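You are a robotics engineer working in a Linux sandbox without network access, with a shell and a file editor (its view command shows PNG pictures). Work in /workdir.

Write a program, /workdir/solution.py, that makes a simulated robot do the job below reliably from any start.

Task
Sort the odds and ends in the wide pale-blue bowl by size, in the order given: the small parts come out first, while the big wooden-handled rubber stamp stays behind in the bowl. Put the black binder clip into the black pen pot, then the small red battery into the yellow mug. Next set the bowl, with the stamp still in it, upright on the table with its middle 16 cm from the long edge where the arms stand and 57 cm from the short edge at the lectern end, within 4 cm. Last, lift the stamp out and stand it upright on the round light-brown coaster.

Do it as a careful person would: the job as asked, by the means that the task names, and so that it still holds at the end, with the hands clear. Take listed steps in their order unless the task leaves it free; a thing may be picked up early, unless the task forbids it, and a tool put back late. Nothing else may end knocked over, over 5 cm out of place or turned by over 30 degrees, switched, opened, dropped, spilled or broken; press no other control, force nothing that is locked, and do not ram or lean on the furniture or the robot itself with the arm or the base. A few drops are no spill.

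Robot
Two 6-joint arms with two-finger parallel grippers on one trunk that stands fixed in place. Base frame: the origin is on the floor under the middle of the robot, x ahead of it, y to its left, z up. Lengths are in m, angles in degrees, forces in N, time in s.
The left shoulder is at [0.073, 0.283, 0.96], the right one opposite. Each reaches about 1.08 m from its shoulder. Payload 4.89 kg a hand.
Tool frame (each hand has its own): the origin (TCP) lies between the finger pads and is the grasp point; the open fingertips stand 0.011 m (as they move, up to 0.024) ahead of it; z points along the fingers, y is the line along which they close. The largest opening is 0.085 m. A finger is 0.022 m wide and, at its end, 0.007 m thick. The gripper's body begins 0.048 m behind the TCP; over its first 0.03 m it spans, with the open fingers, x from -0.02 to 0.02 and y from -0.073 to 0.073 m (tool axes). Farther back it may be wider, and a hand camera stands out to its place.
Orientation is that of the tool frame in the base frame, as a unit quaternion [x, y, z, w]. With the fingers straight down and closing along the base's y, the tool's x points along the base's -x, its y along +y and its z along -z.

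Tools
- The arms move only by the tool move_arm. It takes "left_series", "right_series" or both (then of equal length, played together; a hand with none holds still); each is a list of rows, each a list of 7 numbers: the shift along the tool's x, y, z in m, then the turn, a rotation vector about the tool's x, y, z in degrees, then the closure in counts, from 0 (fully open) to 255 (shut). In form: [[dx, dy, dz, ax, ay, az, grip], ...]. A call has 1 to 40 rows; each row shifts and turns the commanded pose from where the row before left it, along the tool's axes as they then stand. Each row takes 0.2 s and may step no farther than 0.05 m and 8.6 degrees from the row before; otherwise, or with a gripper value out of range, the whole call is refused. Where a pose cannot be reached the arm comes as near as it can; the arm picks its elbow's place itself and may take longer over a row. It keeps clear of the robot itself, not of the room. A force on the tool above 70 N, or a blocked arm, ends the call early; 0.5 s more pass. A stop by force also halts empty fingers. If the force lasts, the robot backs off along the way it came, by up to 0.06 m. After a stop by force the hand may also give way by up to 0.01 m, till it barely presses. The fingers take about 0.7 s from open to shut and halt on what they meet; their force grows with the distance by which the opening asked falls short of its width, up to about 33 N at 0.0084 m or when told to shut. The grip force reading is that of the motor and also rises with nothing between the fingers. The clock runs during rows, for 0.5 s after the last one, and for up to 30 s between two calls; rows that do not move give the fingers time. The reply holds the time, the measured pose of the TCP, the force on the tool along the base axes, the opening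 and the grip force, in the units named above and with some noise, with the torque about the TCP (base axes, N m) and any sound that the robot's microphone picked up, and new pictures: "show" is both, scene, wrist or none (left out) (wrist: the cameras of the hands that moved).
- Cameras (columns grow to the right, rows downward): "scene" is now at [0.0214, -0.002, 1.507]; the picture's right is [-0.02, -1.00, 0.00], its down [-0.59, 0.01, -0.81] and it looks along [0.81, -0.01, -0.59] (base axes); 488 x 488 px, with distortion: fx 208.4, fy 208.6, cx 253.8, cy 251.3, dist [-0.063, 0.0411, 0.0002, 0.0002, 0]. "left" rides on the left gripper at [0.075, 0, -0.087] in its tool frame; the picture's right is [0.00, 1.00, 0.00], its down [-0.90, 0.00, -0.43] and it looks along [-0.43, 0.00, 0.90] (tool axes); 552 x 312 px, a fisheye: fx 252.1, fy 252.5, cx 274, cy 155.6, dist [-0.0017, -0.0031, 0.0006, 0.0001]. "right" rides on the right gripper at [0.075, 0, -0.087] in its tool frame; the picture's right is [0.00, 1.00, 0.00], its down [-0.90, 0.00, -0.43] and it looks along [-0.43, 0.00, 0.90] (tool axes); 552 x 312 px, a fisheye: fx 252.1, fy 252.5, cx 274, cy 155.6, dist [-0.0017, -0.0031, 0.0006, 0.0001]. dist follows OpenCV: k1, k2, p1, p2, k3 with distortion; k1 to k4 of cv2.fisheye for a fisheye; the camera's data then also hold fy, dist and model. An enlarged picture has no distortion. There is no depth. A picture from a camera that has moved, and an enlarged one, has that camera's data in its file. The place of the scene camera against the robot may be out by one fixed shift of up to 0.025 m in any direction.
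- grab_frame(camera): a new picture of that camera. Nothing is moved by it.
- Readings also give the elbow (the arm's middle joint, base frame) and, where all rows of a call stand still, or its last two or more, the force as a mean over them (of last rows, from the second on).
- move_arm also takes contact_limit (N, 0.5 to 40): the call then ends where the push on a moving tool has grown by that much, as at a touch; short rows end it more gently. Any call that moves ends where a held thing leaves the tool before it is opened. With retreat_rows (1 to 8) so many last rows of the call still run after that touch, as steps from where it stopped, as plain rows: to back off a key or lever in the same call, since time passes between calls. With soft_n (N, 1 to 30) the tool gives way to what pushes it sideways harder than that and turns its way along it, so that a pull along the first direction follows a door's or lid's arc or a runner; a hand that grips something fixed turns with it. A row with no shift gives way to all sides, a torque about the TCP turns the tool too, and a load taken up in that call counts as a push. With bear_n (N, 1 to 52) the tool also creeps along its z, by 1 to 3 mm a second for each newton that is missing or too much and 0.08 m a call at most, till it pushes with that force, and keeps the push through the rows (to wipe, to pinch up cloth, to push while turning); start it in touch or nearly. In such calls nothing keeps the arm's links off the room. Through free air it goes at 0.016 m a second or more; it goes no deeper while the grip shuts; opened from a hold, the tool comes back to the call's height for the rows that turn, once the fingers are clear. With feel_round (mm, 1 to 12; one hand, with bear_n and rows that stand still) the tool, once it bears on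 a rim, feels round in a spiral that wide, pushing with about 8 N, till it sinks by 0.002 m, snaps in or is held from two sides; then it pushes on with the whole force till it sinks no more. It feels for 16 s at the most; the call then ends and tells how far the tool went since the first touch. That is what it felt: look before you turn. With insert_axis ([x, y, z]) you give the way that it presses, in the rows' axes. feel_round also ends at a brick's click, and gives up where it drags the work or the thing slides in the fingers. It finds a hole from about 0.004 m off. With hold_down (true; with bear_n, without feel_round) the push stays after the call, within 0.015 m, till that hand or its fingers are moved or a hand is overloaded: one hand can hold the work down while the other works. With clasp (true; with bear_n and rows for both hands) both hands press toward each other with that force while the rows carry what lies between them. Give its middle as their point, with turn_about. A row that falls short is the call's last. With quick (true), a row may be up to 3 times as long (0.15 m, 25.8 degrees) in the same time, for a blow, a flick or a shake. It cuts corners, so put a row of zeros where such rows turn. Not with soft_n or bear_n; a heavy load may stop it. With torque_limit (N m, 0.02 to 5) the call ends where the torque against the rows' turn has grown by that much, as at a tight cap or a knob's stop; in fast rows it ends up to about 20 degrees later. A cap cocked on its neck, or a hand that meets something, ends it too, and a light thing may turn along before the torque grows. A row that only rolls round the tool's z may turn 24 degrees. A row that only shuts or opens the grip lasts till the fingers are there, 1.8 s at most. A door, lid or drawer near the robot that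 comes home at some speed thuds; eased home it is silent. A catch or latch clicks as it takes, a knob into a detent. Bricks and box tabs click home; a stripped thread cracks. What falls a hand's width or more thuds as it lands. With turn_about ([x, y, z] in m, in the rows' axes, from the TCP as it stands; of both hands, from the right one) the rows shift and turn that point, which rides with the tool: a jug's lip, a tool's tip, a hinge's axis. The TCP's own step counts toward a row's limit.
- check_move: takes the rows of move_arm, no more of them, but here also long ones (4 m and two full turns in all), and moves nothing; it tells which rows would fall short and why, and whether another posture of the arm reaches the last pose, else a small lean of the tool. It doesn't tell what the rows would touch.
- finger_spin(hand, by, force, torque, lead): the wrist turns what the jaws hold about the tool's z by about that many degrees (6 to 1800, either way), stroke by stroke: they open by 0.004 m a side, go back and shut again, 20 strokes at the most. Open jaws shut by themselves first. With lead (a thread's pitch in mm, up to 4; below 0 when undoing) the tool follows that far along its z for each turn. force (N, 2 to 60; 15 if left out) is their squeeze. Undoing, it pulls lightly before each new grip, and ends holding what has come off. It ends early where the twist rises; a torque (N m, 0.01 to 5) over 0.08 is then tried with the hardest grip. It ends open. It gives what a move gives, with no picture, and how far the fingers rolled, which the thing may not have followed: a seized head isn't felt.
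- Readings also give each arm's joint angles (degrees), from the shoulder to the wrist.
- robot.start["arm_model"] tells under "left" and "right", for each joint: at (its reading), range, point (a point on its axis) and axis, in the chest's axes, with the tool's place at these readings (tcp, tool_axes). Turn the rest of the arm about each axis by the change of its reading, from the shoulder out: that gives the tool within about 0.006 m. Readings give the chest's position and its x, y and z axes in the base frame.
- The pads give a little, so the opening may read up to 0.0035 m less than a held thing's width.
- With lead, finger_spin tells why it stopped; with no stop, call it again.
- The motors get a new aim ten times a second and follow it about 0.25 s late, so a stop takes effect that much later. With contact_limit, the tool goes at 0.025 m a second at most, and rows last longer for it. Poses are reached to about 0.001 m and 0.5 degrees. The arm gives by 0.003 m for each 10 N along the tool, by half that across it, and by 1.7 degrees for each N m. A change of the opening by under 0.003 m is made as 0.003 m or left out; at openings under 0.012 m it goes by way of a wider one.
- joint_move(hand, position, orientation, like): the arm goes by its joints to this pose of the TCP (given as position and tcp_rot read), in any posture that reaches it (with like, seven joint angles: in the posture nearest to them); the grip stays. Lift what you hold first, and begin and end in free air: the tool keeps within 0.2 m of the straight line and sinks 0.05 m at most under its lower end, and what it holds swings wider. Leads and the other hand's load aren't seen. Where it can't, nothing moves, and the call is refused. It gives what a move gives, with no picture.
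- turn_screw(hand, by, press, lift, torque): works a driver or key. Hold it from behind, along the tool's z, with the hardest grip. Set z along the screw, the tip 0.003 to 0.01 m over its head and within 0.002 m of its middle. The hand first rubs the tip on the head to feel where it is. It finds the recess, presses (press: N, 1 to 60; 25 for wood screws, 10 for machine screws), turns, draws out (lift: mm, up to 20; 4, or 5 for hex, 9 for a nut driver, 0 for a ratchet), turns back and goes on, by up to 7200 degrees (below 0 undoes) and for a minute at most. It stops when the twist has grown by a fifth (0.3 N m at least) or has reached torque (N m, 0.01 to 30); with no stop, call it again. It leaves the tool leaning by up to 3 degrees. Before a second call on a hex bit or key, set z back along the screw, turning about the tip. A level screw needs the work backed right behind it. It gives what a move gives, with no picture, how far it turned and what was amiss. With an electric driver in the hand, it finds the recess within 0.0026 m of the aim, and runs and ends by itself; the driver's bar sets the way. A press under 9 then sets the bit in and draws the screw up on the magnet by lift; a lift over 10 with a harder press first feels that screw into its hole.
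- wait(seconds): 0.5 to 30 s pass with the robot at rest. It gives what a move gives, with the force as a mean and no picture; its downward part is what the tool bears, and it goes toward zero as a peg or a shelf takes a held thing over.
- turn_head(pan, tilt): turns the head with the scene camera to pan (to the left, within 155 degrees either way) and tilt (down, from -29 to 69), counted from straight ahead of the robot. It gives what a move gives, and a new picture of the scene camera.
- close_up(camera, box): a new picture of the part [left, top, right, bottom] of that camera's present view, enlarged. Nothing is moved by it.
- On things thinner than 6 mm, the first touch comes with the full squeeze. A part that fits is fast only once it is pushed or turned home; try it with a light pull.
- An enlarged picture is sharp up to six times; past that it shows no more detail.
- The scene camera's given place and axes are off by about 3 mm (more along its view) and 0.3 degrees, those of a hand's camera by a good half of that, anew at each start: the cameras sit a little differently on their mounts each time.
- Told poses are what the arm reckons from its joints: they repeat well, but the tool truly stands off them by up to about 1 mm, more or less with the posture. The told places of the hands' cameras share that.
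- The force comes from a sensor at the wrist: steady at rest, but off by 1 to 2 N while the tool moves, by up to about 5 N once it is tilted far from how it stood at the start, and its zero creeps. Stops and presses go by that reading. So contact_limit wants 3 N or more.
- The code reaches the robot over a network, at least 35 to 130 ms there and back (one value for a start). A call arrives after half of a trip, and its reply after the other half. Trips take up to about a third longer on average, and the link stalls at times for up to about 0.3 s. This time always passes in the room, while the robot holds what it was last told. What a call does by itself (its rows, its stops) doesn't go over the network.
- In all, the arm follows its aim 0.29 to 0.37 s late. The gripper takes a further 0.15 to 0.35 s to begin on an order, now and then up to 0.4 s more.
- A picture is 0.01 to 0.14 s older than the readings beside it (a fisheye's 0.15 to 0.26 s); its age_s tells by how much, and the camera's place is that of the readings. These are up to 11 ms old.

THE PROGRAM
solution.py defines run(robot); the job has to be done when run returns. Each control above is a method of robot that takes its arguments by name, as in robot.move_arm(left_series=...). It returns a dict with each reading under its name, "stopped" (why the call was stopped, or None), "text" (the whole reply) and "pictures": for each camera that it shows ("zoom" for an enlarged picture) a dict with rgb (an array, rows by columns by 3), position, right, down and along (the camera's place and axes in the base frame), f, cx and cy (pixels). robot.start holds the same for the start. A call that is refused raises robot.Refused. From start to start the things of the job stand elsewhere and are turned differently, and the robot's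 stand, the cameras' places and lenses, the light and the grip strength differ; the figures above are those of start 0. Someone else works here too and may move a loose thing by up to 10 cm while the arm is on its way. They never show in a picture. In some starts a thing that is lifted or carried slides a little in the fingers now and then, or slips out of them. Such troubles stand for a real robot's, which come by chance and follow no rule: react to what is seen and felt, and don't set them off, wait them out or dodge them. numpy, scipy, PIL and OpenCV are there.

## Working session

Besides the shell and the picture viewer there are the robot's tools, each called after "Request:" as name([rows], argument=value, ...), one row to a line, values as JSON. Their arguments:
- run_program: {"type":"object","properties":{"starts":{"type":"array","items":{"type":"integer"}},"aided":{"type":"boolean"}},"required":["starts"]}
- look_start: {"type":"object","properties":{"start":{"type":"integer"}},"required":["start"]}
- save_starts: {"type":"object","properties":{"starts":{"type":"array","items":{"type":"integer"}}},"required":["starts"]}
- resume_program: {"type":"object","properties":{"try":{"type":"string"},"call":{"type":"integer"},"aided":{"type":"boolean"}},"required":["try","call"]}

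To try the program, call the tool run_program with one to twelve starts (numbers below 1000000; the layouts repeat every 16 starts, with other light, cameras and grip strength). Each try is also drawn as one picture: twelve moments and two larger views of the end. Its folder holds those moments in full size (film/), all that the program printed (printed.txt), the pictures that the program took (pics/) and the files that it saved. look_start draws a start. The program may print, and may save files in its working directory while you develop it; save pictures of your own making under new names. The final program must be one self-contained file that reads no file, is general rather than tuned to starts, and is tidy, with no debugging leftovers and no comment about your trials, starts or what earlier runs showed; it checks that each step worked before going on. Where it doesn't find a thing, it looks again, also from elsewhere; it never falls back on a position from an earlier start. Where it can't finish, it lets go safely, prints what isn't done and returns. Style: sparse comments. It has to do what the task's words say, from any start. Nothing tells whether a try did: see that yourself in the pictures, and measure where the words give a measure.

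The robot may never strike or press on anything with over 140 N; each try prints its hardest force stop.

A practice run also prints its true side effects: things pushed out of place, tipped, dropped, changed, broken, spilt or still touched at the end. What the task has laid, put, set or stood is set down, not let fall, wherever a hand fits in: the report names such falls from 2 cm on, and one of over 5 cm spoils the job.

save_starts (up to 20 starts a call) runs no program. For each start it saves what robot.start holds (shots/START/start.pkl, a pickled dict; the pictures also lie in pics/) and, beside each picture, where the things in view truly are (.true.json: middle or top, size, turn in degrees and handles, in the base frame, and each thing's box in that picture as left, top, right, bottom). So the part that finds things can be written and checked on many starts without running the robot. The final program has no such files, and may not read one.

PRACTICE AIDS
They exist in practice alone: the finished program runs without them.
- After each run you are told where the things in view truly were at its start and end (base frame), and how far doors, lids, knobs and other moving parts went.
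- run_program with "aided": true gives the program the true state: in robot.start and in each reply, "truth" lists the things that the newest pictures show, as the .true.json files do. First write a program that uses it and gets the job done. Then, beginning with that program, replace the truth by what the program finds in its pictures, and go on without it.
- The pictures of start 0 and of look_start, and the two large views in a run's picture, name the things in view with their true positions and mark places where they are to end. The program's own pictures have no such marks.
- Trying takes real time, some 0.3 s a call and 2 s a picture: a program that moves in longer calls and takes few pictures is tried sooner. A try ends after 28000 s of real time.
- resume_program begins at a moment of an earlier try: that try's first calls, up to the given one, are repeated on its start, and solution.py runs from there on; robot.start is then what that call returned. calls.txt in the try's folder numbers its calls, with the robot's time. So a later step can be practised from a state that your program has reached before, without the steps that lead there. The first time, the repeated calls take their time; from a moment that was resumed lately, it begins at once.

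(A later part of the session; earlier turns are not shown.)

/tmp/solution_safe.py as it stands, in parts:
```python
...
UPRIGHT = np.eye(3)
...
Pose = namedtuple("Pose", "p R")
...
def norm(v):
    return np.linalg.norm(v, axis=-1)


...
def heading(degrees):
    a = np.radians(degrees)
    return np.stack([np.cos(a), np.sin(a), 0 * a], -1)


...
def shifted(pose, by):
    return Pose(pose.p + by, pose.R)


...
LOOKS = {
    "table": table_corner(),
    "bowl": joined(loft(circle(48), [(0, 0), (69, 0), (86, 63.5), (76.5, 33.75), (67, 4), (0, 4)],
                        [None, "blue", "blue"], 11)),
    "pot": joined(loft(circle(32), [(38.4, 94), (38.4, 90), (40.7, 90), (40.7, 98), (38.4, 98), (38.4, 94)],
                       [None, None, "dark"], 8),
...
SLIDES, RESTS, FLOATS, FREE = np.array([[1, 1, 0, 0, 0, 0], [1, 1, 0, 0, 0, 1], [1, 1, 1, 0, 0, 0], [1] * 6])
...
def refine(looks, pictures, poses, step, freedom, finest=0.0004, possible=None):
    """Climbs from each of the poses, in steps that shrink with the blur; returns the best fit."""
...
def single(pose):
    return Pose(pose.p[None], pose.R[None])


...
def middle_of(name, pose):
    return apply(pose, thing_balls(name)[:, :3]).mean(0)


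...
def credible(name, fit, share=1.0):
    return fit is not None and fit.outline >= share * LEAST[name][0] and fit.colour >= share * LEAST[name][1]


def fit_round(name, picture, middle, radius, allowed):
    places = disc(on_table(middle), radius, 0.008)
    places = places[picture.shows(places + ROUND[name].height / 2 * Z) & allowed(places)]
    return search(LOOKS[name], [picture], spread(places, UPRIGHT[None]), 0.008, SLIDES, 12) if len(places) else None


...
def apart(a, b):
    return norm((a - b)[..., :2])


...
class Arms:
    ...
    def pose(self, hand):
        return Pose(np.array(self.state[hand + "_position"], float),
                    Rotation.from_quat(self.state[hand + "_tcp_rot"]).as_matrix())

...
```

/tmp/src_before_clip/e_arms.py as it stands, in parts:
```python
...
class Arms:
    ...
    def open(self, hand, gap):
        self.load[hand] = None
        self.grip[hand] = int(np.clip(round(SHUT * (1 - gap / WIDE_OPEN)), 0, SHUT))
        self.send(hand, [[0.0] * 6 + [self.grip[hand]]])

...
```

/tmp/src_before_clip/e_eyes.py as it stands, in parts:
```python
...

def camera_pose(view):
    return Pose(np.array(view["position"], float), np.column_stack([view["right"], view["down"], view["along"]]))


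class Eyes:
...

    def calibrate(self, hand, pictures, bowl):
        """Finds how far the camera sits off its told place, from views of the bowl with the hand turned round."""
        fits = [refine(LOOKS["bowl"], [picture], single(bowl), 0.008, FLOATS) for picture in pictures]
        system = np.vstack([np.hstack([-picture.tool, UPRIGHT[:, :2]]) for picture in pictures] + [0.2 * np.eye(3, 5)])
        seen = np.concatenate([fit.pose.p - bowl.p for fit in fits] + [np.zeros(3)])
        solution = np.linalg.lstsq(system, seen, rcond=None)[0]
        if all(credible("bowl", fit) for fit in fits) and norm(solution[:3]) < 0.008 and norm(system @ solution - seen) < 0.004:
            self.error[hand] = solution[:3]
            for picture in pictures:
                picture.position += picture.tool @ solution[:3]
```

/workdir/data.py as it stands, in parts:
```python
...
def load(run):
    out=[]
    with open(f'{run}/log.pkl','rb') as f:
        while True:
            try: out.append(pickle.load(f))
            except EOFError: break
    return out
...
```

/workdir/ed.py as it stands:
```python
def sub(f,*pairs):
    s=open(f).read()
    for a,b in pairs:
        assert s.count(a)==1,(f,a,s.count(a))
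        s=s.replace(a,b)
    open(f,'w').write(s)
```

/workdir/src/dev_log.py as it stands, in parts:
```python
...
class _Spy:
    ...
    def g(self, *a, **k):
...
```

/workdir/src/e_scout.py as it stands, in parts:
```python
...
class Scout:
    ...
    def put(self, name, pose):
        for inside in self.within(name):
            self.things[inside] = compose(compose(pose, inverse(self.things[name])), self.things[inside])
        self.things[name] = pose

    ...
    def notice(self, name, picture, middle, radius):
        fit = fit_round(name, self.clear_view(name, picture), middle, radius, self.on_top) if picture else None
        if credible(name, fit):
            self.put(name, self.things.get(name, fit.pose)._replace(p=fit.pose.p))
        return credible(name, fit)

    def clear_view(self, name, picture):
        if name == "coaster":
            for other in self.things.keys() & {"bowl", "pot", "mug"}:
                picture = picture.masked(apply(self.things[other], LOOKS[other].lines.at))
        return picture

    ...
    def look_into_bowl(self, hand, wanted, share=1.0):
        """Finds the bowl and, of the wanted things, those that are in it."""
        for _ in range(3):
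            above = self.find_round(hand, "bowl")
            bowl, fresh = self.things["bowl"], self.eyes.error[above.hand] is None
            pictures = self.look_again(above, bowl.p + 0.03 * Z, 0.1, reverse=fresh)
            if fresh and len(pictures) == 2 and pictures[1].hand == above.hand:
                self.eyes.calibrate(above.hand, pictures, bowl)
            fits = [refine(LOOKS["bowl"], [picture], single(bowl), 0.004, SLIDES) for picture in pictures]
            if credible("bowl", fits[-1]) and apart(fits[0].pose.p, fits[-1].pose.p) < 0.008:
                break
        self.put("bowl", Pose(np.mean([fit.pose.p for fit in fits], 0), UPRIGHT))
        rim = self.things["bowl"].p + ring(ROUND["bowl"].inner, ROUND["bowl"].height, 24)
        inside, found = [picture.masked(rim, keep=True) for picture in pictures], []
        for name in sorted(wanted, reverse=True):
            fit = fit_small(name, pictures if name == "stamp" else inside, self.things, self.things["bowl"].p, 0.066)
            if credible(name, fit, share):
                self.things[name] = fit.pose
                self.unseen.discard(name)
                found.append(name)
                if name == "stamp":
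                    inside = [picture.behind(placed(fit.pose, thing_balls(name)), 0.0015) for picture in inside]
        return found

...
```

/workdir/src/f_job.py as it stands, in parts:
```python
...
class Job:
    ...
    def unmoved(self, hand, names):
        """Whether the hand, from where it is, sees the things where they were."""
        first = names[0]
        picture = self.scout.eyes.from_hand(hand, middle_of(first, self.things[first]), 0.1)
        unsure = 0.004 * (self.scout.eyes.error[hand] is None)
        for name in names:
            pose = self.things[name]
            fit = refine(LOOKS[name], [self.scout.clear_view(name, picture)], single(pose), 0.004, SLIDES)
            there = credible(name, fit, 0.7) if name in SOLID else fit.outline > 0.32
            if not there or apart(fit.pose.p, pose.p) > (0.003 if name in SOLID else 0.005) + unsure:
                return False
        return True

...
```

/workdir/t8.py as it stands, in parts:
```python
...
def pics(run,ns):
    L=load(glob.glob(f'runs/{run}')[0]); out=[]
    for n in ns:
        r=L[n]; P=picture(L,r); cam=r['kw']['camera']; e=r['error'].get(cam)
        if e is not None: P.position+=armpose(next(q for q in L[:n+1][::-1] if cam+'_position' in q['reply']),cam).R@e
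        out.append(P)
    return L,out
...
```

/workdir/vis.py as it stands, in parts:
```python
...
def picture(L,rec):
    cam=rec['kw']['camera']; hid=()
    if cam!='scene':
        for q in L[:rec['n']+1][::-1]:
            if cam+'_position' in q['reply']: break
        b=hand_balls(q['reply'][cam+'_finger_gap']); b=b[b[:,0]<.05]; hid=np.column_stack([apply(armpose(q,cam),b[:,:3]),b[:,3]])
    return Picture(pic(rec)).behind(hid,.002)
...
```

```bash
cd /workdir; grep -v 'table ok\|calibrated' runs/022_start14/out.txt | cut -c1-150 | tail -75
```

```text
       56 stamp ok  0.44 0.91 [0.883, -0.004, 0.754] tilt 0 err [1.7, 1.5, 0.5]
       56 clip NO  0.37 0.70 [0.813, 0.028, 0.764] tilt 90 err [-0.4, 5.5, -0.0]
       56 clip ok  0.37 0.70 [0.813, 0.028, 0.764] tilt 90 err [-0.4, 5.5, -0.0]
       56 battery ok  0.63 0.61 [0.843, -0.014, 0.761] tilt 0 err [2.0, 1.6, 0.2]
    -> choose clip pot left score 4.9/1.8 at [0.813, 0.028, 0.811] z [0.0, 0.0, -1.0] w 0.015 cpu 2.3
134.7 #56 take clip
145.2 #58 unmoved left
       59 clip ok  0.43 0.70 [0.813, 0.027, 0.764] tilt 90 err [0.3, 3.7, -0.0]
    shut 0.0143
   ~ truth clip [0.815, 0.023, 0.779] -> [0.815, 0.024, 0.847] 25.0 97 call 62
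154.3 #62 deliver clip
   ~ truth clip [0.815, 0.024, 0.847] -> [0.824, 0.384, 0.9] 50.0 97 call 63
160.0 #63 unmoved left
160.0 #64 insert 
   ~ truth clip [0.824, 0.384, 0.9] -> [0.825, 0.385, 0.799] 50.0 97 call 65
   ~ truth clip [0.825, 0.385, 0.799] -> [0.826, 0.385, 0.779] 51.0 97 call 66
166.9 #66 back_off 
171.4 #68 look_into left clip pot
171.4 #68 find_round left pot
       70 pot ok  0.69 0.74 [0.824, 0.392, 0.75]  err [1.6, 1.9]
173.5 #70 look_ahead battery
173.5 #70 find_round right mug
       73 mug ok  0.55 0.98 [0.76, -0.394, 0.75]  err [1.4, 1.7]
182.0 #73 look_into_bowl right
182.0 #73 find_round right bowl
       75 bowl NO  0.28 1.00 [0.847, 0.005, 0.75]  err [-2.5, 4.9]
       79 bowl ok  0.65 1.00 [0.851, 0.001, 0.75]  err [1.0, 1.2]
       83 bowl NO  0.26 0.99 [0.847, 0.005, 0.75]  err [-2.7, 5.0]
       88 bowl ok  0.51 1.00 [0.851, 0.0, 0.75]  err [1.3, 0.4]
       92 bowl NO  0.27 1.00 [0.847, 0.005, 0.75]  err [-2.8, 4.7]
       94 bowl ok  0.43 1.00 [0.849, 0.001, 0.75]  err [-1.2, 0.9]
       96 bowl NO  0.27 1.00 [0.849, -0.001, 0.75]  err [-0.6, -1.0]
       100 bowl ok  0.62 0.98 [0.853, 0.001, 0.75]  err [2.8, 1.1]
       103 bowl NO  0.26 1.00 [0.847, 0.005, 0.75]  err [-2.8, 4.6]
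       105 bowl NO  0.61 0.50 [0.849, 0.001, 0.75]  err [-1.0, 1.1]
       109 bowl NO  0.12 0.95 [1.118, 0.115, 0.75]  err [267.5, 115.1]
       113 bowl NO  0.07 0.88 [1.04, -0.283, 0.75]  err [190.1, -283.0]
       117 bowl NO  0.18 0.95 [0.984, 0.152, 0.75]  err [133.6, 152.0]
       120 bowl NO  0.09 0.97 [0.998, -0.399, 0.75]  err [147.6, -399.3]
       123 bowl NO  0.11 0.86 [0.822, 0.134, 0.75]  err [-28.4, 133.9]
       125 bowl NO  0.13 1.00 [1.114, 0.14, 0.75]  err [263.8, 140.1]
       128 bowl NO  0.14 0.87 [0.815, -0.424, 0.75]  err [-34.6, -423.5]
       130 bowl NO  0.19 0.80 [1.053, -0.485, 0.75]  err [202.9, -485.1]
       134 bowl NO  0.09 0.99 [1.001, 0.344, 0.75]  err [150.9, 344.3]
       136 bowl NO  0.13 0.82 [0.774, 0.302, 0.75]  err [-75.9, 301.6]
   ~ truth battery [0.841, -0.015, 0.761] -> [1.07, -0.766, 0.775] -90.0 90 call 138
   ~ truth battery [1.07, -0.766, 0.775] -> [0.841, -0.015, 0.761] 0.0 90 call 139
       139 bowl NO  0.12 0.95 [0.977, -0.551, 0.75]  err [126.6, -551.1]
       143 bowl NO  0.15 0.95 [1.103, 0.348, 0.75]  err [252.5, 347.5]
       146 bowl NO  0.06 0.95 [0.687, -0.687, 0.75]  err [-163.5, -686.7]
   ~ truth battery [0.841, -0.015, 0.761] -> [1.07, -0.766, 0.775] -90.0 90 call 147
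   ~ truth battery [1.07, -0.766, 0.775] -> [0.841, -0.015, 0.761] 0.0 90 call 148
   ~ truth battery [0.841, -0.015, 0.761] -> [1.07, -0.766, 0.775] -90.0 90 call 148
       148 bowl NO  0.10 0.86 [1.081, -0.613, 0.75]  err [231.0, -613.1]
   ~ truth battery [1.07, -0.766, 0.775] -> [0.841, -0.015, 0.761] 0.0 90 call 149
       153 bowl NO  0.18 0.97 [0.971, 0.498, 0.75]  err [121.2, 497.7]
       155 bowl NO  0.11 0.96 [0.702, 0.515, 0.75]  err [-147.8, 514.6]
       157 bowl NO  0.11 0.99 [1.105, 0.481, 0.75]  err [254.6, 480.8]
   ~ truth battery [0.841, -0.015, 0.761] -> [1.07, -0.766, 0.775] -90.0 90 call 160
   ~ truth battery [1.07, -0.766, 0.775] -> [0.841, -0.015, 0.761] 0.0 90 call 161
   ~ truth battery [0.841, -0.015, 0.761] -> [1.07, -0.766, 0.775] -90.0 90 call 161
   ~ truth battery [1.07, -0.766, 0.775] -> [0.841, -0.015, 0.761] 0.0 90 call 162
   ~ truth battery [0.841, -0.015, 0.761] -> [1.07, -0.766, 0.775] -90.0 90 call 162
       162 bowl NO  0.11 0.96 [0.996, -0.741, 0.75]  err [146.3, -741.3]
   ~ truth battery [1.07, -0.766, 0.775] -> [0.841, -0.015, 0.761] 0.0 90 call 163
       164 bowl NO  0.10 0.93 [0.823, -0.716, 0.75]  err [-27.2, -715.9]
   ~ truth battery [0.841, -0.015, 0.761] -> [1.07, -0.766, 0.775] -90.0 90 call 165
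   ~ truth battery [1.07, -0.766, 0.775] -> [0.841, -0.015, 0.761] 0.0 90 call 166
   ~ truth battery [0.841, -0.015, 0.761] -> [1.07, -0.766, 0.775] -90.0 90 call 166
       166 bowl NO  0.10 0.94 [1.05, -0.732, 0.75]  err [199.6, -732.1]
   !! find_round right bowl Stuck the bowl is not to be seen
   !! look_into_bowl right Stuck the bowl is not to be seen
432.8 #166 back_off 
   ~ truth battery [1.07, -0.766, 0.775] -> [0.841, -0.015, 0.761] 0.0 90 call 167
end t 437.9 calls 167 cpu 33
```

```bash
cd /workdir; for s in 1 9; do echo == $s; grep -E 'FAULT|choose|shut|!!|FALSE|stopped|clip (ok|NO)|truth clip|truth bowl' runs/022_start$s/out.txt | cut -c1-150; done
```

```text
== 1
       19 clip NO  0.46 0.70 [0.851, 0.024, 0.761] tilt 7 err [1.1, -0.1, -2.4]
       19 clip ok  0.46 0.70 [0.851, 0.024, 0.761] tilt 7 err [1.1, -0.1, -2.4]
    -> choose clip pot left score 6.4/-0.0 at [0.851, 0.032, 0.78] z [0.0, -0.14, -0.99] w 0.032 cpu 1.7
       22 clip ok  0.47 0.70 [0.851, 0.024, 0.761] tilt 7 err [0.6, -0.0, -2.4]
    shut 0.0321
   ~ truth clip [0.851, 0.038, 0.762] -> [0.852, 0.051, 0.861] 0.0 1 call 25
   ~ truth clip [0.852, 0.051, 0.861] -> [0.836, -0.017, 0.858] 8.0 8 call 26
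   FAULT drop clip [837.3, -24.6, 875.0]
   ~ truth clip [0.836, -0.017, 0.858] -> [0.805, -0.014, 0.756] -148.0 166 call 27
       33 clip ok  0.48 0.70 [0.813, -0.025, 0.761] tilt 7 err [1.1, 1.6, 3.6]
    -> choose clip pot NONE cpu 1.4
    -> choose clip bowl NONE cpu 3.3
    -> choose drag clip left score 4.7/1.7 z [-0.12, -0.07, -0.99] by [14.1, -5.1, 0.0] twist 0 lift 0.0015 cpu 3.5
       36 clip ok  0.50 0.70 [0.813, -0.026, 0.761] tilt 7 err [0.3, -0.1, 3.6]
   ~ stopped 37 stopped in row 10 (left hand): the force on the tool changed by as much as was asked; the commanded pose now l
   ~ truth clip [0.805, -0.014, 0.756] -> [0.813, -0.016, 0.757] -153.0 164 call 39
       45 clip NO  0.45 0.70 [0.821, -0.029, 0.761] tilt 7 err [1.1, -0.5, 3.6]
       45 clip ok  0.57 0.70 [0.82, -0.029, 0.764] tilt 174 err [1.1, -0.4, 6.5]
    -> choose clip pot left score -6.8/-13.4 at [0.812, -0.008, 0.782] z [-0.1, 0.03, -0.99] w 0.015 cpu 1.9
    -> choose clip bowl NONE cpu 4.8
       48 clip ok  0.50 0.58 [0.819, -0.028, 0.764] tilt 174 err [-0.1, 1.4, 6.5]
   ~ truth bowl [0.852, -0.001, 0.783] -> [0.849, -0.002, 0.783] 0.0 0 call 49
   ~ stopped 49 stopped in row 10 (left hand): the force on the tool changed by as much as was asked; the commanded pose now l
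   !! take clip Setback 
       55 clip NO  0.47 0.67 [0.818, -0.03, 0.761] tilt 7 err [0.7, 0.8, 3.6]
       55 clip ok  0.47 0.67 [0.818, -0.03, 0.761] tilt 7 err [0.7, 0.8, 3.6]
    -> choose clip pot left score -5.5/-11.6 at [0.809, -0.002, 0.782] z [-0.09, 0.04, -1.0] w 0.015 cpu 1.7
    -> choose clip bowl NONE cpu 4.1
       58 clip ok  0.54 0.70 [0.817, -0.029, 0.761] tilt 7 err [0.1, 1.0, 3.6]
   ~ stopped 59 stopped in row 10 (left hand): the force on the tool changed by as much as was asked; the commanded pose now l
   !! take clip Setback 
       65 clip ok  0.49 0.65 [0.816, -0.03, 0.761] tilt 7 err [0.6, 1.4, 3.6]
    -> choose clip pot left score -7.2/-13.2 at [0.807, -0.003, 0.782] z [-0.01, -0.15, -0.99] w 0.015 cpu 1.6
    -> choose clip bowl NONE cpu 4.5
       68 clip ok  0.40 0.70 [0.815, -0.03, 0.761] tilt 7 err [-0.2, 1.7, 3.6]
   ~ truth clip [0.81, -0.018, 0.756] -> [0.806, -0.018, 0.756] -157.0 166 call 69
   ~ truth bowl [0.847, -0.003, 0.783] -> [0.843, -0.002, 0.783] 1.0 0 call 69
   ~ stopped 69 stopped in row 10 (left hand): the force on the tool changed by as much as was asked; the commanded pose now l
   ~ truth bowl [0.843, -0.002, 0.783] -> [0.846, -0.002, 0.783] 0.0 0 call 70
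   ~ stopped 70 stopped in row 6 (left hand): the held thing left the tool; the commanded pose is now the measured one
    shut 0.0
   !! take clip Setback 
   ~ truth clip [0.805, -0.019, 0.756] -> [0.802, -0.021, 0.756] -154.0 166 call 71
   ~ truth bowl [0.846, -0.002, 0.783] -> [0.842, -0.003, 0.783] 2.0 0 call 71
       77 clip ok  0.47 0.70 [0.809, -0.033, 0.761] tilt 7 err [1.1, 0.9, 3.6]
    -> choose clip pot left score -7.2/-13.6 at [0.801, -0.011, 0.782] z [-0.09, 0.03, -1.0] w 0.015 cpu 1.5
    -> choose clip bowl NONE cpu 3.6
    -> choose drag clip right score 3.2/2.7 z [0.13, 0.06, -0.99] by [14.1, -5.1, 0.0] twist 20 lift 0.0015 cpu 3.0
       81 clip ok  0.53 0.70 [0.808, -0.037, 0.761] tilt 7 err [-0.2, -3.0, 3.6]
   ~ stopped 82 stopped in row 10 (right hand): the force on the tool changed by as much as was asked; the commanded pose now 
   ~ truth clip [0.802, -0.021, 0.756] -> [0.809, -0.029, 0.756] -148.0 166 call 84
   ~ truth bowl [0.842, -0.002, 0.783] -> [0.846, -0.007, 0.783] 7.0 0 call 84
       91 clip ok  0.47 0.70 [0.817, -0.04, 0.761] tilt 7 err [0.6, 2.1, 3.6]
    -> choose clip pot left score -7.1/-13.5 at [0.806, -0.02, 0.782] z [-0.1, 0.02, -1.0] w 0.015 cpu 1.5
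    -> choose clip bowl NONE cpu 3.3
       94 clip ok  0.55 0.51 [0.816, -0.041, 0.761] tilt 7 err [-0.3, 1.3, 3.6]
   ~ stopped 95 stopped in row 9 (left hand): the force on the tool changed by as much as was asked; the commanded pose now li
   !! take clip Setback 
       101 clip ok  0.48 0.70 [0.817, -0.041, 0.761] tilt 7 err [0.6, 1.5, 3.6]
    -> choose clip pot left score -9.0/-15.4 at [0.806, -0.02, 0.782] z [-0.1, 0.02, -1.0] w 0.015 cpu 1.5
    -> choose clip bowl NONE cpu 3.4
       104 clip ok  0.51 0.47 [0.816, -0.041, 0.761] tilt 7 err [-0.5, 1.0, 3.6]
   ~ truth clip [0.809, -0.03, 0.756] -> [0.806, -0.033, 0.756] -150.0 166 call 105
   ~ truth bowl [0.846, -0.007, 0.783] -> [0.844, -0.012, 0.783] 5.0 0 call 105
   ~ stopped 105 stopped in row 10 (left hand): the force on the tool changed by as much as was asked; the commanded pose now l
   !! take clip Setback 
       111 clip NO  0.44 0.70 [0.814, -0.044, 0.761] tilt 7 err [1.0, 1.6, 3.6]
       111 clip ok  0.44 0.70 [0.814, -0.044, 0.761] tilt 7 err [1.0, 1.6, 3.6]
    -> choose clip pot left score -11.6/-18.0 at [0.804, -0.023, 0.782] z [-0.09, 0.03, -1.0] w 0.015 cpu 1.3
    -> choose clip bowl NONE cpu 3.2
    -> choose drag clip right score 3.1/2.2 z [0.12, 0.07, -0.99] by [14.1, -5.1, 0.0] twist 20 lift 0.0015 cpu 2.8
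       116 clip ok  0.53 0.70 [0.813, -0.048, 0.761] tilt 7 err [-0.4, -2.5, 3.6]
   ~ stopped 117 stopped in row 10 (right hand): the force on the tool changed by as much as was asked; the commanded pose now 
   ~ truth clip [0.807, -0.032, 0.756] -> [0.815, -0.042, 0.756] -143.0 166 call 119
   ~ truth bowl [0.845, -0.011, 0.783] -> [0.848, -0.014, 0.783] 8.0 0 call 119
       127 clip ok  0.49 0.70 [0.825, -0.052, 0.761] tilt 7 err [1.1, 1.6, 3.6]
    -> choose clip pot left score -6.4/-12.8 at [0.811, -0.031, 0.781] z [-0.06, -0.04, -1.0] w 0.015 cpu 1.7
    -> choose clip bowl NONE cpu 3.6
       130 clip ok  0.53 0.31 [0.823, -0.052, 0.761] tilt 7 err [-0.0, 1.5, 3.6]
   ~ truth clip [0.815, -0.042, 0.756] -> [0.812, -0.044, 0.756] -145.0 166 call 131
   ~ truth bowl [0.848, -0.014, 0.783] -> [0.846, -0.018, 0.783] 7.0 0 call 131
   ~ stopped 131 stopped in row 10 (left hand): the force on the tool changed by as much as was asked; the commanded pose now l
   !! take clip Setback 
       137 clip ok  0.54 0.70 [0.821, -0.055, 0.761] tilt 7 err [1.0, 0.9, 3.6]
    -> choose clip pot left score -8.2/-14.6 at [0.808, -0.034, 0.781] z [-0.06, -0.04, -1.0] w 0.015 cpu 1.7
    -> choose clip bowl NONE cpu 3.9
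       140 clip ok  0.56 0.37 [0.82, -0.055, 0.761] tilt 7 err [0.1, 0.9, 3.6]
   ~ truth clip [0.812, -0.044, 0.756] -> [0.809, -0.046, 0.756] -146.0 166 call 141
   ~ truth bowl [0.846, -0.018, 0.783] -> [0.843, -0.021, 0.783] 5.0 0 call 141
   ~ stopped 141 stopped in row 10 (left hand): the force on the tool changed by as much as was asked; the commanded pose now l
   !! take clip Setback 
       147 clip ok  0.52 0.70 [0.818, -0.058, 0.761] tilt 7 err [1.1, 0.5, 3.6]
== 9
       18 clip NO  0.40 0.70 [0.85, 0.024, 0.761] tilt 7 err [-0.2, 0.7, -2.4]
       18 clip ok  0.50 0.70 [0.85, 0.025, 0.757] tilt 13 err [0.2, 1.2, -8.3]
    -> choose clip pot left score 3.4/-2.9 at [0.851, 0.028, 0.781] z [-0.01, -0.14, -0.99] w 0.032 cpu 0.8
       21 clip ok  0.46 0.70 [0.849, 0.021, 0.757] tilt 13 err [-0.6, -2.4, -8.3]
    -> unmoved left FALSE cpu 0.1
   !! take clip Setback 
       26 clip ok  0.53 0.70 [0.85, 0.024, 0.761] tilt 7 err [0.0, 0.4, -2.4]
    -> choose clip pot left score 6.4/0.0 at [0.85, 0.033, 0.78] z [-0.0, -0.14, -0.99] w 0.032 cpu 1.7
       29 clip ok  0.46 0.70 [0.85, 0.025, 0.761] tilt 7 err [-0.5, 1.0, -2.4]
    shut 0.0321
   ~ truth clip [0.849, 0.038, 0.762] -> [0.85, 0.051, 0.861] 0.0 0 call 32
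   ~ truth clip [0.85, 0.051, 0.861] -> [0.817, 0.01, 0.858] 150.0 8 call 33
   FAULT drop clip [820.6, 17.3, 875.0]
   ~ truth clip [0.817, 0.01, 0.858] -> [0.811, 0.013, 0.762] 148.0 0 call 34
       40 clip ok  0.55 0.70 [0.817, 0.024, 0.761] tilt 7 err [-1.4, -1.1, -2.4]
    -> choose clip pot left score -4.5/-11.0 at [0.808, 0.006, 0.783] z [-0.17, -0.14, -0.98] w 0.015 cpu 1.8
    -> choose clip bowl NONE cpu 3.8
    -> choose drag clip right score 6.6/5.6 z [-0.12, 0.07, -0.99] by [28.2, 10.3, 0.0] twist -20 lift 0.0015 cpu 6.3
       45 clip ok  0.54 0.46 [0.816, 0.024, 0.761] tilt 7 err [-2.9, -1.1, -2.4]
   ~ stopped 46 stopped in row 10 (right hand): the force on the tool changed by as much as was asked; the commanded pose now 
   ~ truth clip [0.811, 0.013, 0.762] -> [0.827, 0.023, 0.763] 143.0 2 call 48
       55 clip NO  0.46 0.70 [0.835, 0.036, 0.761] tilt 7 err [-0.2, -0.1, -2.4]
       55 clip ok  0.46 0.70 [0.835, 0.036, 0.761] tilt 7 err [-0.2, -0.1, -2.4]
    -> choose clip pot left score -5.7/-10.5 at [0.815, 0.004, 0.783] z [0.1, 0.26, -0.96] w 0.015 cpu 1.6
    -> choose clip bowl NONE cpu 4.1
       58 clip ok  0.48 0.70 [0.833, 0.034, 0.761] tilt 7 err [-2.2, -1.9, -2.4]
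   ~ truth clip [0.827, 0.024, 0.762] -> [0.824, 0.024, 0.762] 142.0 0 call 59
   ~ truth bowl [0.85, 0.0, 0.783] -> [0.847, 0.001, 0.783] -1.0 0 call 59
   ~ stopped 59 stopped in row 9 (left hand): the force on the tool changed by as much as was asked; the commanded pose now li
   !! take clip Setback 
       65 clip ok  0.49 0.70 [0.831, 0.034, 0.761] tilt 7 err [-1.8, -1.2, -2.4]
    -> choose clip pot left score -6.8/-13.0 at [0.816, 0.017, 0.782] z [0.01, -0.1, -1.0] w 0.015 cpu 1.6
    -> choose clip bowl NONE cpu 3.4
    -> choose drag clip left score 6.8/6.6 z [0.11, -0.08, -0.99] by [30.0, -0.0, 0.0] twist -40 lift 0.0015 cpu 4.1
       68 clip ok  0.45 0.52 [0.831, 0.037, 0.761] tilt 7 err [-2.0, 1.6, -2.4]
   ~ stopped 69 stopped in row 10 (left hand): the force on the tool changed by as much as was asked; the commanded pose now l
   ~ truth clip [0.824, 0.024, 0.762] -> [0.843, 0.034, 0.762] 117.0 0 call 71
       77 clip NO  0.46 0.70 [0.856, 0.041, 0.761] tilt 7 err [0.4, 0.4, -2.4]
       77 clip ok  0.46 0.70 [0.856, 0.041, 0.761] tilt 7 err [0.4, 0.4, -2.4]
    -> choose clip pot left score -5.8/-12.1 at [0.833, 0.029, 0.781] z [0.06, 0.03, -1.0] w 0.015 cpu 1.3
    -> choose clip bowl NONE cpu 2.8
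       80 clip ok  0.51 0.70 [0.853, 0.04, 0.761] tilt 7 err [-2.6, -0.4, -2.4]
    -> unmoved left FALSE cpu 0.1
   !! take clip Setback 
       85 clip ok  0.52 0.70 [0.855, 0.039, 0.761] tilt 7 err [-1.2, -1.7, -2.4]
    -> choose clip pot left score -3.9/-10.0 at [0.83, 0.028, 0.782] z [0.09, -0.03, -1.0] w 0.015 cpu 1.3
    -> choose clip bowl NONE cpu 3.1
   ~ stopped 88 stopped in row 10 (left hand): the force on the tool changed by as much as was asked; the commanded pose now l
   !! take clip Setback 
       94 clip ok  0.52 0.70 [0.854, 0.04, 0.761] tilt 7 err [-1.7, -2.1, -2.4]
    -> choose clip pot left score -6.0/-12.1 at [0.83, 0.029, 0.782] z [0.09, -0.03, -1.0] w 0.015 cpu 1.2
    -> choose clip bowl NONE cpu 3.2
   ~ stopped 97 stopped in row 10 (left hand): the force on the tool changed by as much as was asked; the commanded pose now l
   !! take clip Setback 
       103 clip ok  0.51 0.70 [0.852, 0.041, 0.761] tilt 7 err [-1.4, -1.7, -2.4]
    -> choose clip pot left score -6.9/-12.5 at [0.825, 0.026, 0.782] z [0.24, 0.13, -0.96] w 0.015 cpu 1.3
    -> choose clip bowl NONE cpu 3.2
       106 clip ok  0.42 0.70 [0.851, 0.042, 0.761] tilt 7 err [-2.5, -0.4, -2.4]
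   ~ stopped 107 stopped in row 10 (left hand): the force on the tool changed by as much as was asked; the commanded pose now l
   !! take clip Setback 
       113 clip NO  0.46 0.70 [0.851, 0.042, 0.761] tilt 7 err [-2.1, -1.2, -2.4]
       113 clip ok  0.46 0.70 [0.851, 0.042, 0.761] tilt 7 err [-2.1, -1.2, -2.4]
    -> choose clip pot left score -5.9/-10.8 at [0.816, 0.022, 0.783] z [0.27, 0.22, -0.94] w 0.015 cpu 1.3
    -> choose clip bowl NONE cpu 5.1
       116 clip ok  0.44 0.70 [0.85, 0.044, 0.761] tilt 7 err [-3.1, 0.0, -2.4]
   ~ stopped 117 stopped in row 10 (left hand): the force on the tool changed by as much as was asked; the commanded pose now l
   !! take clip Setback 
       123 clip NO  0.43 0.70 [0.849, 0.044, 0.761] tilt 7 err [-2.0, -1.6, -2.4]
       123 clip ok  0.43 0.70 [0.849, 0.044, 0.761] tilt 7 err [-2.0, -1.6, -2.4]
    -> choose clip pot left score -5.3/-11.4 at [0.823, 0.031, 0.781] z [0.06, 0.03, -1.0] w 0.015 cpu 1.4
    -> choose clip bowl NONE cpu 5.4
    -> choose drag battery right score 0.3/-4.3 z [0.18, 0.12, -0.98] by [-15.0, 0.0, 0.0] twist 0 lift -0.0012 cpu 2.8
   ~ stopped 129 stopped in row 10 (right hand): the force on the tool changed by as much as was asked; the commanded pose now 
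   ~ truth clip [0.838, 0.039, 0.762] -> [0.827, 0.038, 0.762] 116.0 0 call 131
   ~ truth bowl [0.841, 0.005, 0.783] -> [0.83, 0.005, 0.783] -2.0 0 call 131
       139 clip ok  0.50 0.70 [0.839, 0.045, 0.761] tilt 7 err [0.1, 0.4, -2.4]
```

```bash
cd /workdir; cat t26.py; python t26.py 022_start14:75 022_start14:79 022_start14:96 022_start14:105 022_start14:17 022_start14:19
```

```text
from t8 import *
import sys
ims=[]
for a in sys.argv[1:]:
    run,n=a.split(':'); L=load(glob.glob(f'runs/{run}')[0]); n=int(n)
    while L[n]['call']!='close_up': n-=1
    L,(P,)=pics(run,[n]); T={k:Pose(*v) for k,v in L[min(n+1,len(L)-1)]['things'].items()}
    ims.append(draw(P,{k:v for k,v in T.items() if k in('clip',)},k=2))
mont(ims,'v/m.png',4,420)
```

View /workdir/v/m.png

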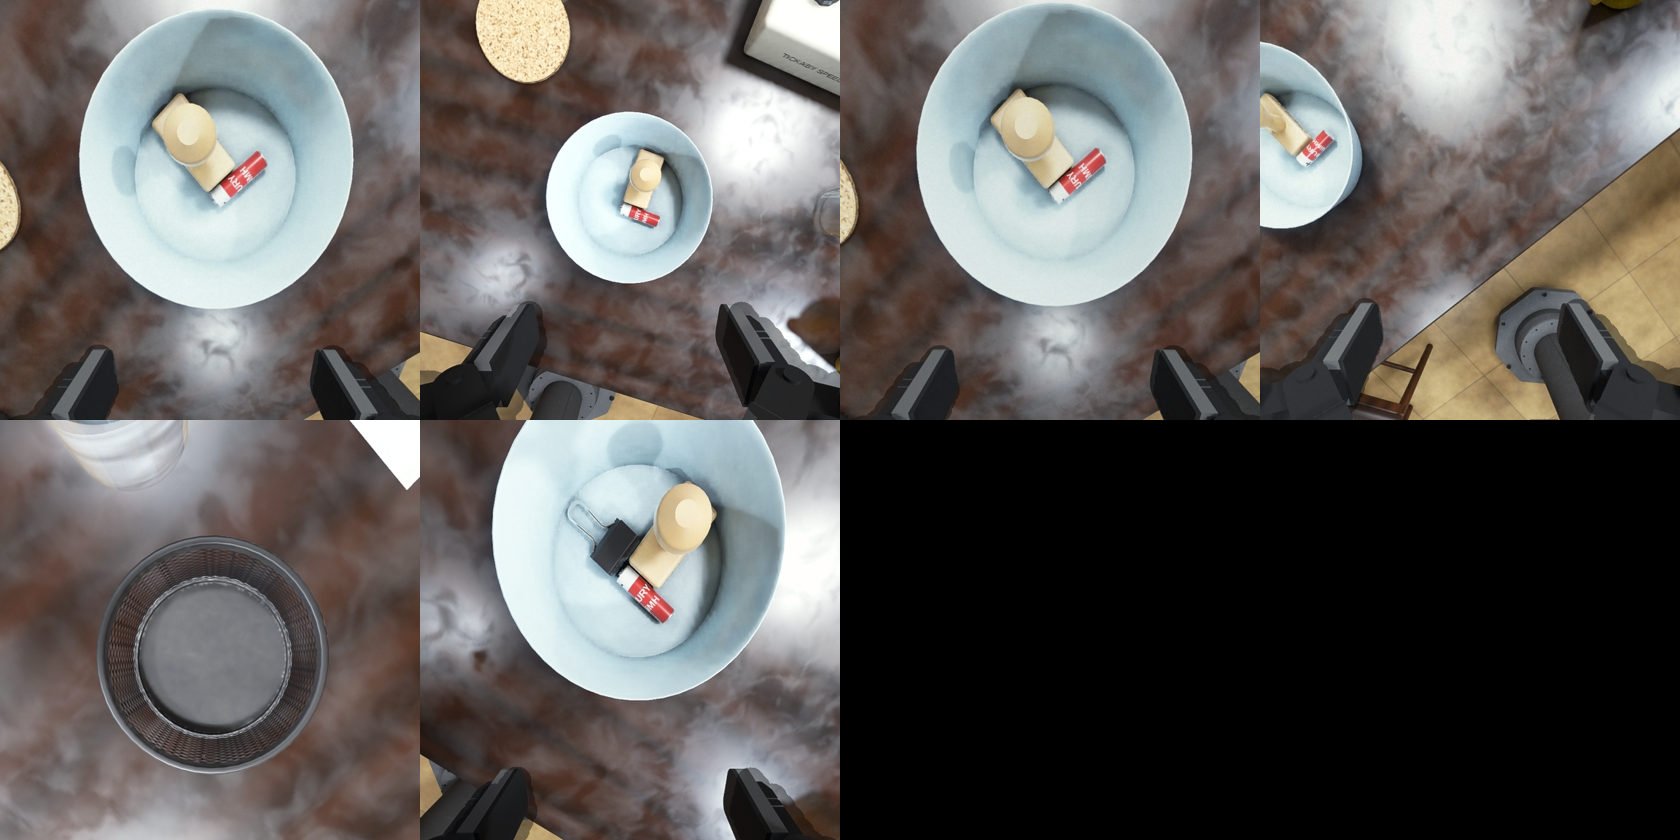

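```bash
cd /workdir; cat t8.py; cat > /tmp/q.py <<'E'
from t8 import *
L,Ps=pics('022_start14',[75,83,96])
for P in Ps:
    f=refine(LOOKS['bowl'],[P],single(Pose(np.array([.85,0,.75]),UPRIGHT)),.008,FLOATS); print(f.outline,f.pose.p*1e3)
E
PYTHONPATH=. python /tmp/q.py; grep -h calibrated runs/01[4-9]*/out.txt runs/02*/out.txt | sort | uniq | awk '{print $2,$3,$4,$5}' | tr '\n' ';'; echo; for n in bowl pot mug coaster; do echo $n; grep -hE "^ +[0-9]+ $n ok" runs/01[4-9]*/out.txt runs/02*/out.txt | awk '{print $4}' | sort -n | uniq -c | head -12 | tr '\n' ' '; echo; done
```

```text
from vis import *
def pics(run,ns):
    L=load(glob.glob(f'runs/{run}')[0]); out=[]
    for n in ns:
        r=L[n]; P=picture(L,r); cam=r['kw']['camera']; e=r['error'].get(cam)
        if e is not None: P.position+=armpose(next(q for q in L[:n+1][::-1] if cam+'_position' in q['reply']),cam).R@e
        out.append(P)
    return L,out
if __name__=='__main__':
    L,A=pics('012_start23',[133,135]); print(L[135]['truth']['stamp'], [ (r['reply']['left_position']) for r in (L[126],L[127])])
    fa=search(LOOKS['stamp'],A,lying('stamp',disc(on_table([.84,.39]),.04,.005),np.array([turn(Z,y)@turn(X,90.) for y in np.arange(0,360,15.)])),0.004,RESTS,12); print(fa)
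    M,B=pics('012_start22',[157,159]); print(M[159]['truth']['stamp'], [ (r['reply']['left_position']) for r in (M[101],M[102])])
    turns=np.array([turn(Z,y)@turn(Y,105.) for y in np.arange(0,360,15.)])
    fb=search(LOOKS['stamp'],B,lying('stamp',disc(on_table([1.09,.2]),.05,.005),turns),.004,FREE,12); print(fb, angle(fb.pose.R[:,2],Z))
    ims=[]
    for Ps,f in((A,fa),(B,fb)):
        for P in Ps:
            im=draw(P,{'stamp':f.pose},k=3); c=(P.project(middle_of('stamp',f.pose))*3).astype(int); im=cv2.copyMakeBorder(im,400,400,400,400,0)
            ims.append(im[c[1]+400-360:c[1]+400+360,c[0]+400-360:c[0]+400+360])
    mont(ims,'v/m.png',2,720)
left [-0.2, 0.9, 0.7];left [-0.4, 1.1, 2.8];left [-0.4, 1.8, 3.0];left [-0.6, 0.5, 1.4];left [-0.6, 1.3, 2.9];left [-0.7, 0.5, 1.5];left [-0.7, 1.7, 2.9];left [-0.8, 0.1, 0.5];left [-0.9, 0.0, 0.3];left [-1.0, -0.7, 2.3];left [-1.0, 0.1, 0.6];left [0.5, 1.2, 0.6];left [0.8, -2.0, -2.8];left [0.9, -1.8, -2.8];left [0.9, -2.2, -2.6];left [1.0, 1.1, 1.2];left [1.0, 1.1, 1.3];left [1.0, 1.3, -0.9];left [1.1, -0.2, -1.7];left [1.1, 0.4, -0.2];left [1.1, 0.4, 0.8];left [1.1, 1.0, 1.2];left [1.1, 1.2, 1.3];left [1.2, -0.2, -1.6];left [1.2, -0.2, -1.8];left [1.2, 1.4, 0.3];left [1.3, -0.1, -1.6];left [1.4, -0.0, -1.5];left [1.4, -0.7, -1.4];left [1.5, -0.8, -1.2];left [1.5, 4.4, -4.3];left [1.6, 4.3, -4.2];left [2.0, 4.3, -4.1];left [2.4, 0.7, 0.7];left [2.7, 1.2, 1.6];left [2.8, 1.0, 1.6];left [3.0, 1.3, 1.6];right [-0.0, -0.4, -3.5];right [-0.2, -0.3, -3.9];right [-0.3, 1.9, -0.9];right [-0.4, -0.5, -3.8];right [-0.4, 1.9, -1.1];right [-0.8, -1.7, 0.3];right [-1.4, 0.9, 0.1];right [-1.6, -1.6, -0.4];right [-1.7, 1.8, -0.7];right [-1.9, 1.8, -0.8];right [0.0, 2.2, -4.9];right [0.2, 2.6, 1.4];right [1.1, 0.4, -0.4];right [1.2, -0.1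, -0.3];right [1.3, 1.2, -3.1];right [1.6, 0.1, -1.2];right [2.6, -0.6, -5.1];right [2.8, 1.6, -1.2];
bowl
      1 0.28       1 0.29       2 0.30       2 0.31       1 0.33       1 0.34       3 0.37       2 0.38       2 0.39       4 0.40       3 0.41       5 0.42 
pot
      1 0.40       1 0.43       1 0.45       2 0.50       2 0.51       1 0.52       3 0.53       4 0.54       3 0.55       3 0.56      10 0.57       5 0.58 
mug
      1 0.36       1 0.37       2 0.38       2 0.39       2 0.40       3 0.41       7 0.42       4 0.43       2 0.44       8 0.45       4 0.46       5 0.47 
coaster
      3 0.31       1 0.40       1 0.44       1 0.63       1 0.67       2 0.68       3 0.69       2 0.70       4 0.71       3 0.72       3 0.73       4 0.75 Traceback (most recent call last):
  File "/tmp/q.py", line 1, in <module>
    from t8 import *
  File "/workdir/t8.py", line 1, in <module>
    from vis import *
  File "/workdir/vis.py", line 2, in <module>
    from data import *
  File "/workdir/data.py", line 1, in <module>
    import pickle,glob,cv2,numpy as np
ModuleNotFoundError: No module named 'cv2'
```

```bash
cd /workdir; export OMP_NUM_THREADS=1; PYTHONPATH=.:$PYTHONPATH python /tmp/q.py; cat mkset.py; grep -E "^ +[0-9]+ coaster ok +0.[34]" runs/01[4-9]*/out.txt runs/02*/out.txt
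```

```text
0.5584846482536481 [849.3   1.9 744.6]
0.5379325641113359 [849.4   2.4 743.4]
0.5559762474784572 [849.5   1.8 744.6]
# mkset.py: cases for bowl / pot / mug checks from the logged runs -> sets/*.pkl (raw picture data)
from vis import *
import pickle,os,sys
os.makedirs('sets',exist_ok=True)
def raw(L,n):
    r=L[n]; cam=r['kw']['camera']; q=next(q for q in L[:n+1][::-1] if cam+'_position' in q['reply'])
    nxt=next((q for q in L[n+1:] if q['call']!='close_up'),L[-1])
    return dict(pic=r['pics']['zoom'],tool=tuple(armpose(q,cam)),gap=q['reply'][cam+'_finger_gap'],err=nxt['error'].get(cam),n=n),nxt
for d in sorted(glob.glob('runs/*')):
    name=os.path.basename(d)
    if name<'011' or os.path.exists(f'sets/{name}.pkl') or not os.path.exists(d+'/log.pkl'): continue
    L=load(d); cases=[]; prev=None
    for r in L[1:]:
        if r['call']!='close_up' or r['kw']['camera']=='scene': continue
        tag=r['tag'].split()
        if not tag: continue
        p,nxt=raw(L,r['n'])
        if tag[0]=='find_round' and tag[-1] in('pot','mug'): cases.append(dict(kind=tag[-1],pics=[p],things=nxt['things'],truth=r['truth']))
        if tag[0]=='look_into_bowl' and prev: cases.append(dict(kind='bowl',pics=[prev,p],things=nxt['things'],truth=r['truth']))
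        if tag[0]=='look_at' and prevtag[0]=='look_at': cases.append(dict(kind='open',name=tag[-1],pics=[prev,p],things=nxt['things'],truth=r['truth']))
        prev,prevtag=p,tag
    pickle.dump(cases,open(f'sets/{name}.pkl','wb')); print(name,len(cases))
runs/014_start0/out.txt:       13 coaster ok  0.31 0.92 [0.992, 0.809, 0.75]  err [-36.5, 767.7]
runs/014_start5/out.txt:       11 coaster ok  0.44 0.85 [0.931, 0.262, 0.75]  err [-7.5, 17.8]
runs/016_start0/out.txt:       12 coaster ok  0.31 0.82 [1.002, 0.795, 0.75]  err [-26.0, 754.4]
runs/018_start5/out.txt:       11 coaster ok  0.40 0.82 [0.929, 0.264, 0.75]  err [-8.7, 19.5]
runs/022_start1/out.txt:       13 coaster ok  0.31 0.83 [0.996, 0.791, 0.75]  err [-35.9, 755.0]
```

```bash
cd /workdir; export OMP_NUM_THREADS=1; cat > /tmp/e.py <<'E'
from ed import sub
sub('src/e_eyes.py',
 ('''    def calibrate(self, hand, pictures, bowl):''','''    def fit_near(self, name, picture, pose, step=0.004):
        """Until it is calibrated, a camera may be nearer or farther than it is told to be."""
        freedom = FLOATS if self.error[picture.hand] is None else SLIDES
        fit = refine(LOOKS[name], [picture], single(pose), step, freedom,
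                     possible=lambda poses: np.abs(poses.p[:, 2] - pose.p[2]) < CAMERA_SLACK)
        sight = middle_of(name, fit.pose) - picture.position
        return fit._replace(pose=shifted(fit.pose, sight * (pose.p - fit.pose.p)[2] / sight[2]))

    def calibrate(self, hand, pictures, bowl):'''),
 ('''        if all(credible("bowl", fit) for fit in fits) and norm(solution[:3]) < 0.008 and norm(system @ solution - seen) < 0.004:
''','''        sound = norm(solution[:3]) < CAMERA_SLACK and norm(system @ solution - seen) < 0.004
        if sound and all(credible("bowl", fit) for fit in fits):
'''),
 ('''def camera_pose(view):''','''CAMERA_SLACK = 0.013


def camera_pose(view):'''))
sub('src/e_scout.py',
 ('''        fit = fit_round(name, self.clear_view(name, picture), middle, radius, self.on_top) if picture else None
        if credible(name, fit):
            self.put(name, self.things.get(name, fit.pose)._replace(p=fit.pose.p))
        return credible(name, fit)
''','''        picture = picture and self.clear_view(name, picture)
        fit = picture and fit_round(name, picture, middle, radius, self.on_top)
        if not fit:
            return False
        fit = self.eyes.fit_near(name, picture, fit.pose, 0.008)
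        expected = name in self.things and apart(fit.pose.p, self.things[name].p) < 0.012
        seen = credible(name, fit, 0.75 if expected else 1.0)
        if seen:
            self.put(name, self.things.get(name, fit.pose)._replace(p=fit.pose.p))
        return seen
'''),
 ('''fits = [refine(LOOKS["bowl"], [picture], single(bowl), 0.004, SLIDES) for picture in pictures]''',
  '''fits = [self.eyes.fit_near("bowl", picture, bowl) for picture in pictures]'''))
sub('src/f_job.py',
 ('''fit = refine(LOOKS[name], [self.scout.clear_view(name, picture)], single(pose), 0.004, SLIDES)''',
  '''fit = self.scout.eyes.fit_near(name, self.scout.clear_view(name, picture), pose)'''))
E
PYTHONPATH=. python /tmp/e.py
cat > t35.py <<'E'
# close looks at round things with the camera pushed along its view
from t8 import *
import sys
exec(open('src/e_arms.py').read()); exec(open('src/e_eyes.py').read())
E=Eyes.__new__(Eyes); E.error={'h':None}
short={'mug':'mug'}
for run in sys.argv[1:]:
    L=load(glob.glob(f'runs/{run}')[0]); done=set()
    for r in L[1:]:
        tag=r['tag'].split()
        if r['call']=='close_up' and tag and tag[0]=='find_round' and (tag[1],tag[2]) not in done and r['kw']['camera']!='scene':
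            name=tag[-1]; done.add((tag[1],tag[2])); t=r['truth'][name]; c=np.array(t['centre'])
            if name=='mug': c=c-.0185*heading(t['yaw'])
            out=[]
            for d in (-.006,0,.006):
                P=picture(L,r); P.hand='h'; P.position+=d*np.array(r['pics']['zoom']['along'])
                f=fit_round(name,P,c,.11,lambda p:p[:,0]>0); g=E.fit_near(name,P,f.pose,.008)
                out.append('%.2f %4.1f > %.2f %4.1f'%(f.outline,1e3*apart(f.pose.p,c),g.outline,1e3*apart(g.pose.p,c)))
            print(run,tag[1][0],name.ljust(8),' | '.join(out),flush=True)
E
python t35.py 022_start14 016_start9 016_start11 > /tmp/a.txt & python t35.py 015_start6 015_start7 014_start5 > /tmp/b.txt; wait; cat /tmp/a.txt /tmp/b.txt
```

```text
022_start14 l pot      0.55  2.3 > 0.75  2.0 | 0.57  2.6 > 0.75  2.5 | 0.47  2.9 > 0.75  3.4
022_start14 l bowl     0.52  5.4 > 0.54  5.4 | 0.38  4.6 > 0.54  4.6 | 0.23  0.6 > 0.54  5.5
022_start14 r mug      0.47  1.9 > 0.63  1.4 | 0.55  2.1 > 0.55  1.9 | 0.30  4.5 > 0.63  2.9
022_start14 r bowl     0.56  1.2 > 0.56  1.2 | 0.28  5.5 > 0.56  2.0 | 0.18  1.3 > 0.56  4.1
016_start9 l pot      0.44  2.2 > 0.68  3.0 | 0.54  1.9 > 0.69  1.9 | 0.47  1.4 > 0.69  2.2
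016_start9 l bowl     0.35  3.7 > 0.54  3.4 | 0.49  1.9 > 0.54  1.4 | 0.34  2.1 > 0.54  2.4
016_start9 r mug      0.31  5.9 > 0.58  4.3 | 0.50  3.6 > 0.58  3.0 | 0.39  1.2 > 0.58  1.7
016_start9 r bowl     0.34  3.0 > 0.59  5.0 | 0.48  2.2 > 0.59  2.6 | 0.29  4.0 > 0.59  1.1
016_start9 l coaster  0.32  4.1 > 0.90  3.2 | 0.56  0.9 > 0.90  0.7 | 0.51  2.7 > 0.90  1.8
016_start11 l pot      0.51  3.7 > 0.70  2.4 | 0.69  1.9 > 0.70  1.9 | 0.49  1.3 > 0.70  2.5
016_start11 l bowl     0.41  3.4 > 0.59  3.5 | 0.58  2.2 > 0.59  2.1 | 0.33  1.2 > 0.59  3.0
016_start11 r mug      0.29  4.7 > 0.51  3.2 | 0.42  2.1 > 0.55  2.2 | 0.42  2.5 > 0.55  2.4
016_start11 r bowl     0.33  4.5 > 0.59  3.1 | 0.57  1.4 > 0.59  1.5 | 0.32  3.1 > 0.59  2.6
016_start11 l coaster  0.36  2.3 > 0.91  0.5 | 0.69  1.5 > 0.91  1.7 | 0.55  4.0 > 0.91  3.1
015_start6 l pot      0.50  1.6 > 0.68  0.6 | 0.64  1.9 > 0.68  2.2 | 0.42  2.4 > 0.68  3.8
015_start6 l bowl     0.41  2.0 > 0.58  0.3 | 0.45  3.0 > 0.58  2.5 | 0.31  1.9 > 0.58  4.9
015_start6 r mug      0.30  2.1 > 0.60  1.6 | 0.52  1.9 > 0.60  1.4 | 0.33  3.3 > 0.60  2.3
015_start6 r bowl     0.33  2.2 > 0.57  0.7 | 0.45  3.3 > 0.57  2.9 | 0.26  6.5 > 0.57  5.3
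015_start6 l coaster  0.35  3.8 > 0.91  3.2 | 0.81  3.2 > 0.91  3.1 | 0.41  1.7 > 0.91  3.1
015_start7 l pot      0.53  2.3 > 0.72  0.5 | 0.54  1.3 > 0.72  0.6 | 0.55  1.6 > 0.72  1.8
015_start7 l bowl     0.32  4.6 > 0.66  2.8 | 0.47  2.0 > 0.66  0.5 | 0.40  2.9 > 0.66  1.8
015_start7 l mug      0.23  0.9 > 0.52  2.5 | 0.41  1.8 > 0.50  1.0 | 0.49  1.0 > 0.53  1.1
015_start7 r mug      0.38  2.3 > 0.57  2.4 | 0.57  2.2 > 0.59  2.3 | 0.35  2.9 > 0.59  3.0
015_start7 l coaster  0.34  6.1 > 0.89  4.3 | 0.44  2.4 > 0.89  3.1 | 0.61  2.5 > 0.89  2.3
014_start5 l pot      0.45  3.1 > 0.68  1.5 | 0.51  1.7 > 0.68  0.9 | 0.59  1.3 > 0.68  1.6
014_start5 l bowl     0.29  1.6 > 0.60  2.6 | 0.50  1.8 > 0.60  0.6 | 0.38  3.0 > 0.60  2.0
014_start5 l mug      0.28  4.9 > 0.64  3.3 | 0.46  2.8 > 0.64  2.7 | 0.57  3.0 > 0.64  3.0
014_start5 r mug      0.24  5.2 > 0.56  3.2 | 0.40  2.5 > 0.56  2.2 | 0.39  2.4 > 0.56  2.0
014_start5 l coaster  0.33  2.4 > 0.91  4.9 | 0.40  4.0 > 0.91  3.4 | 0.60  3.1 > 0.91  3.2
```

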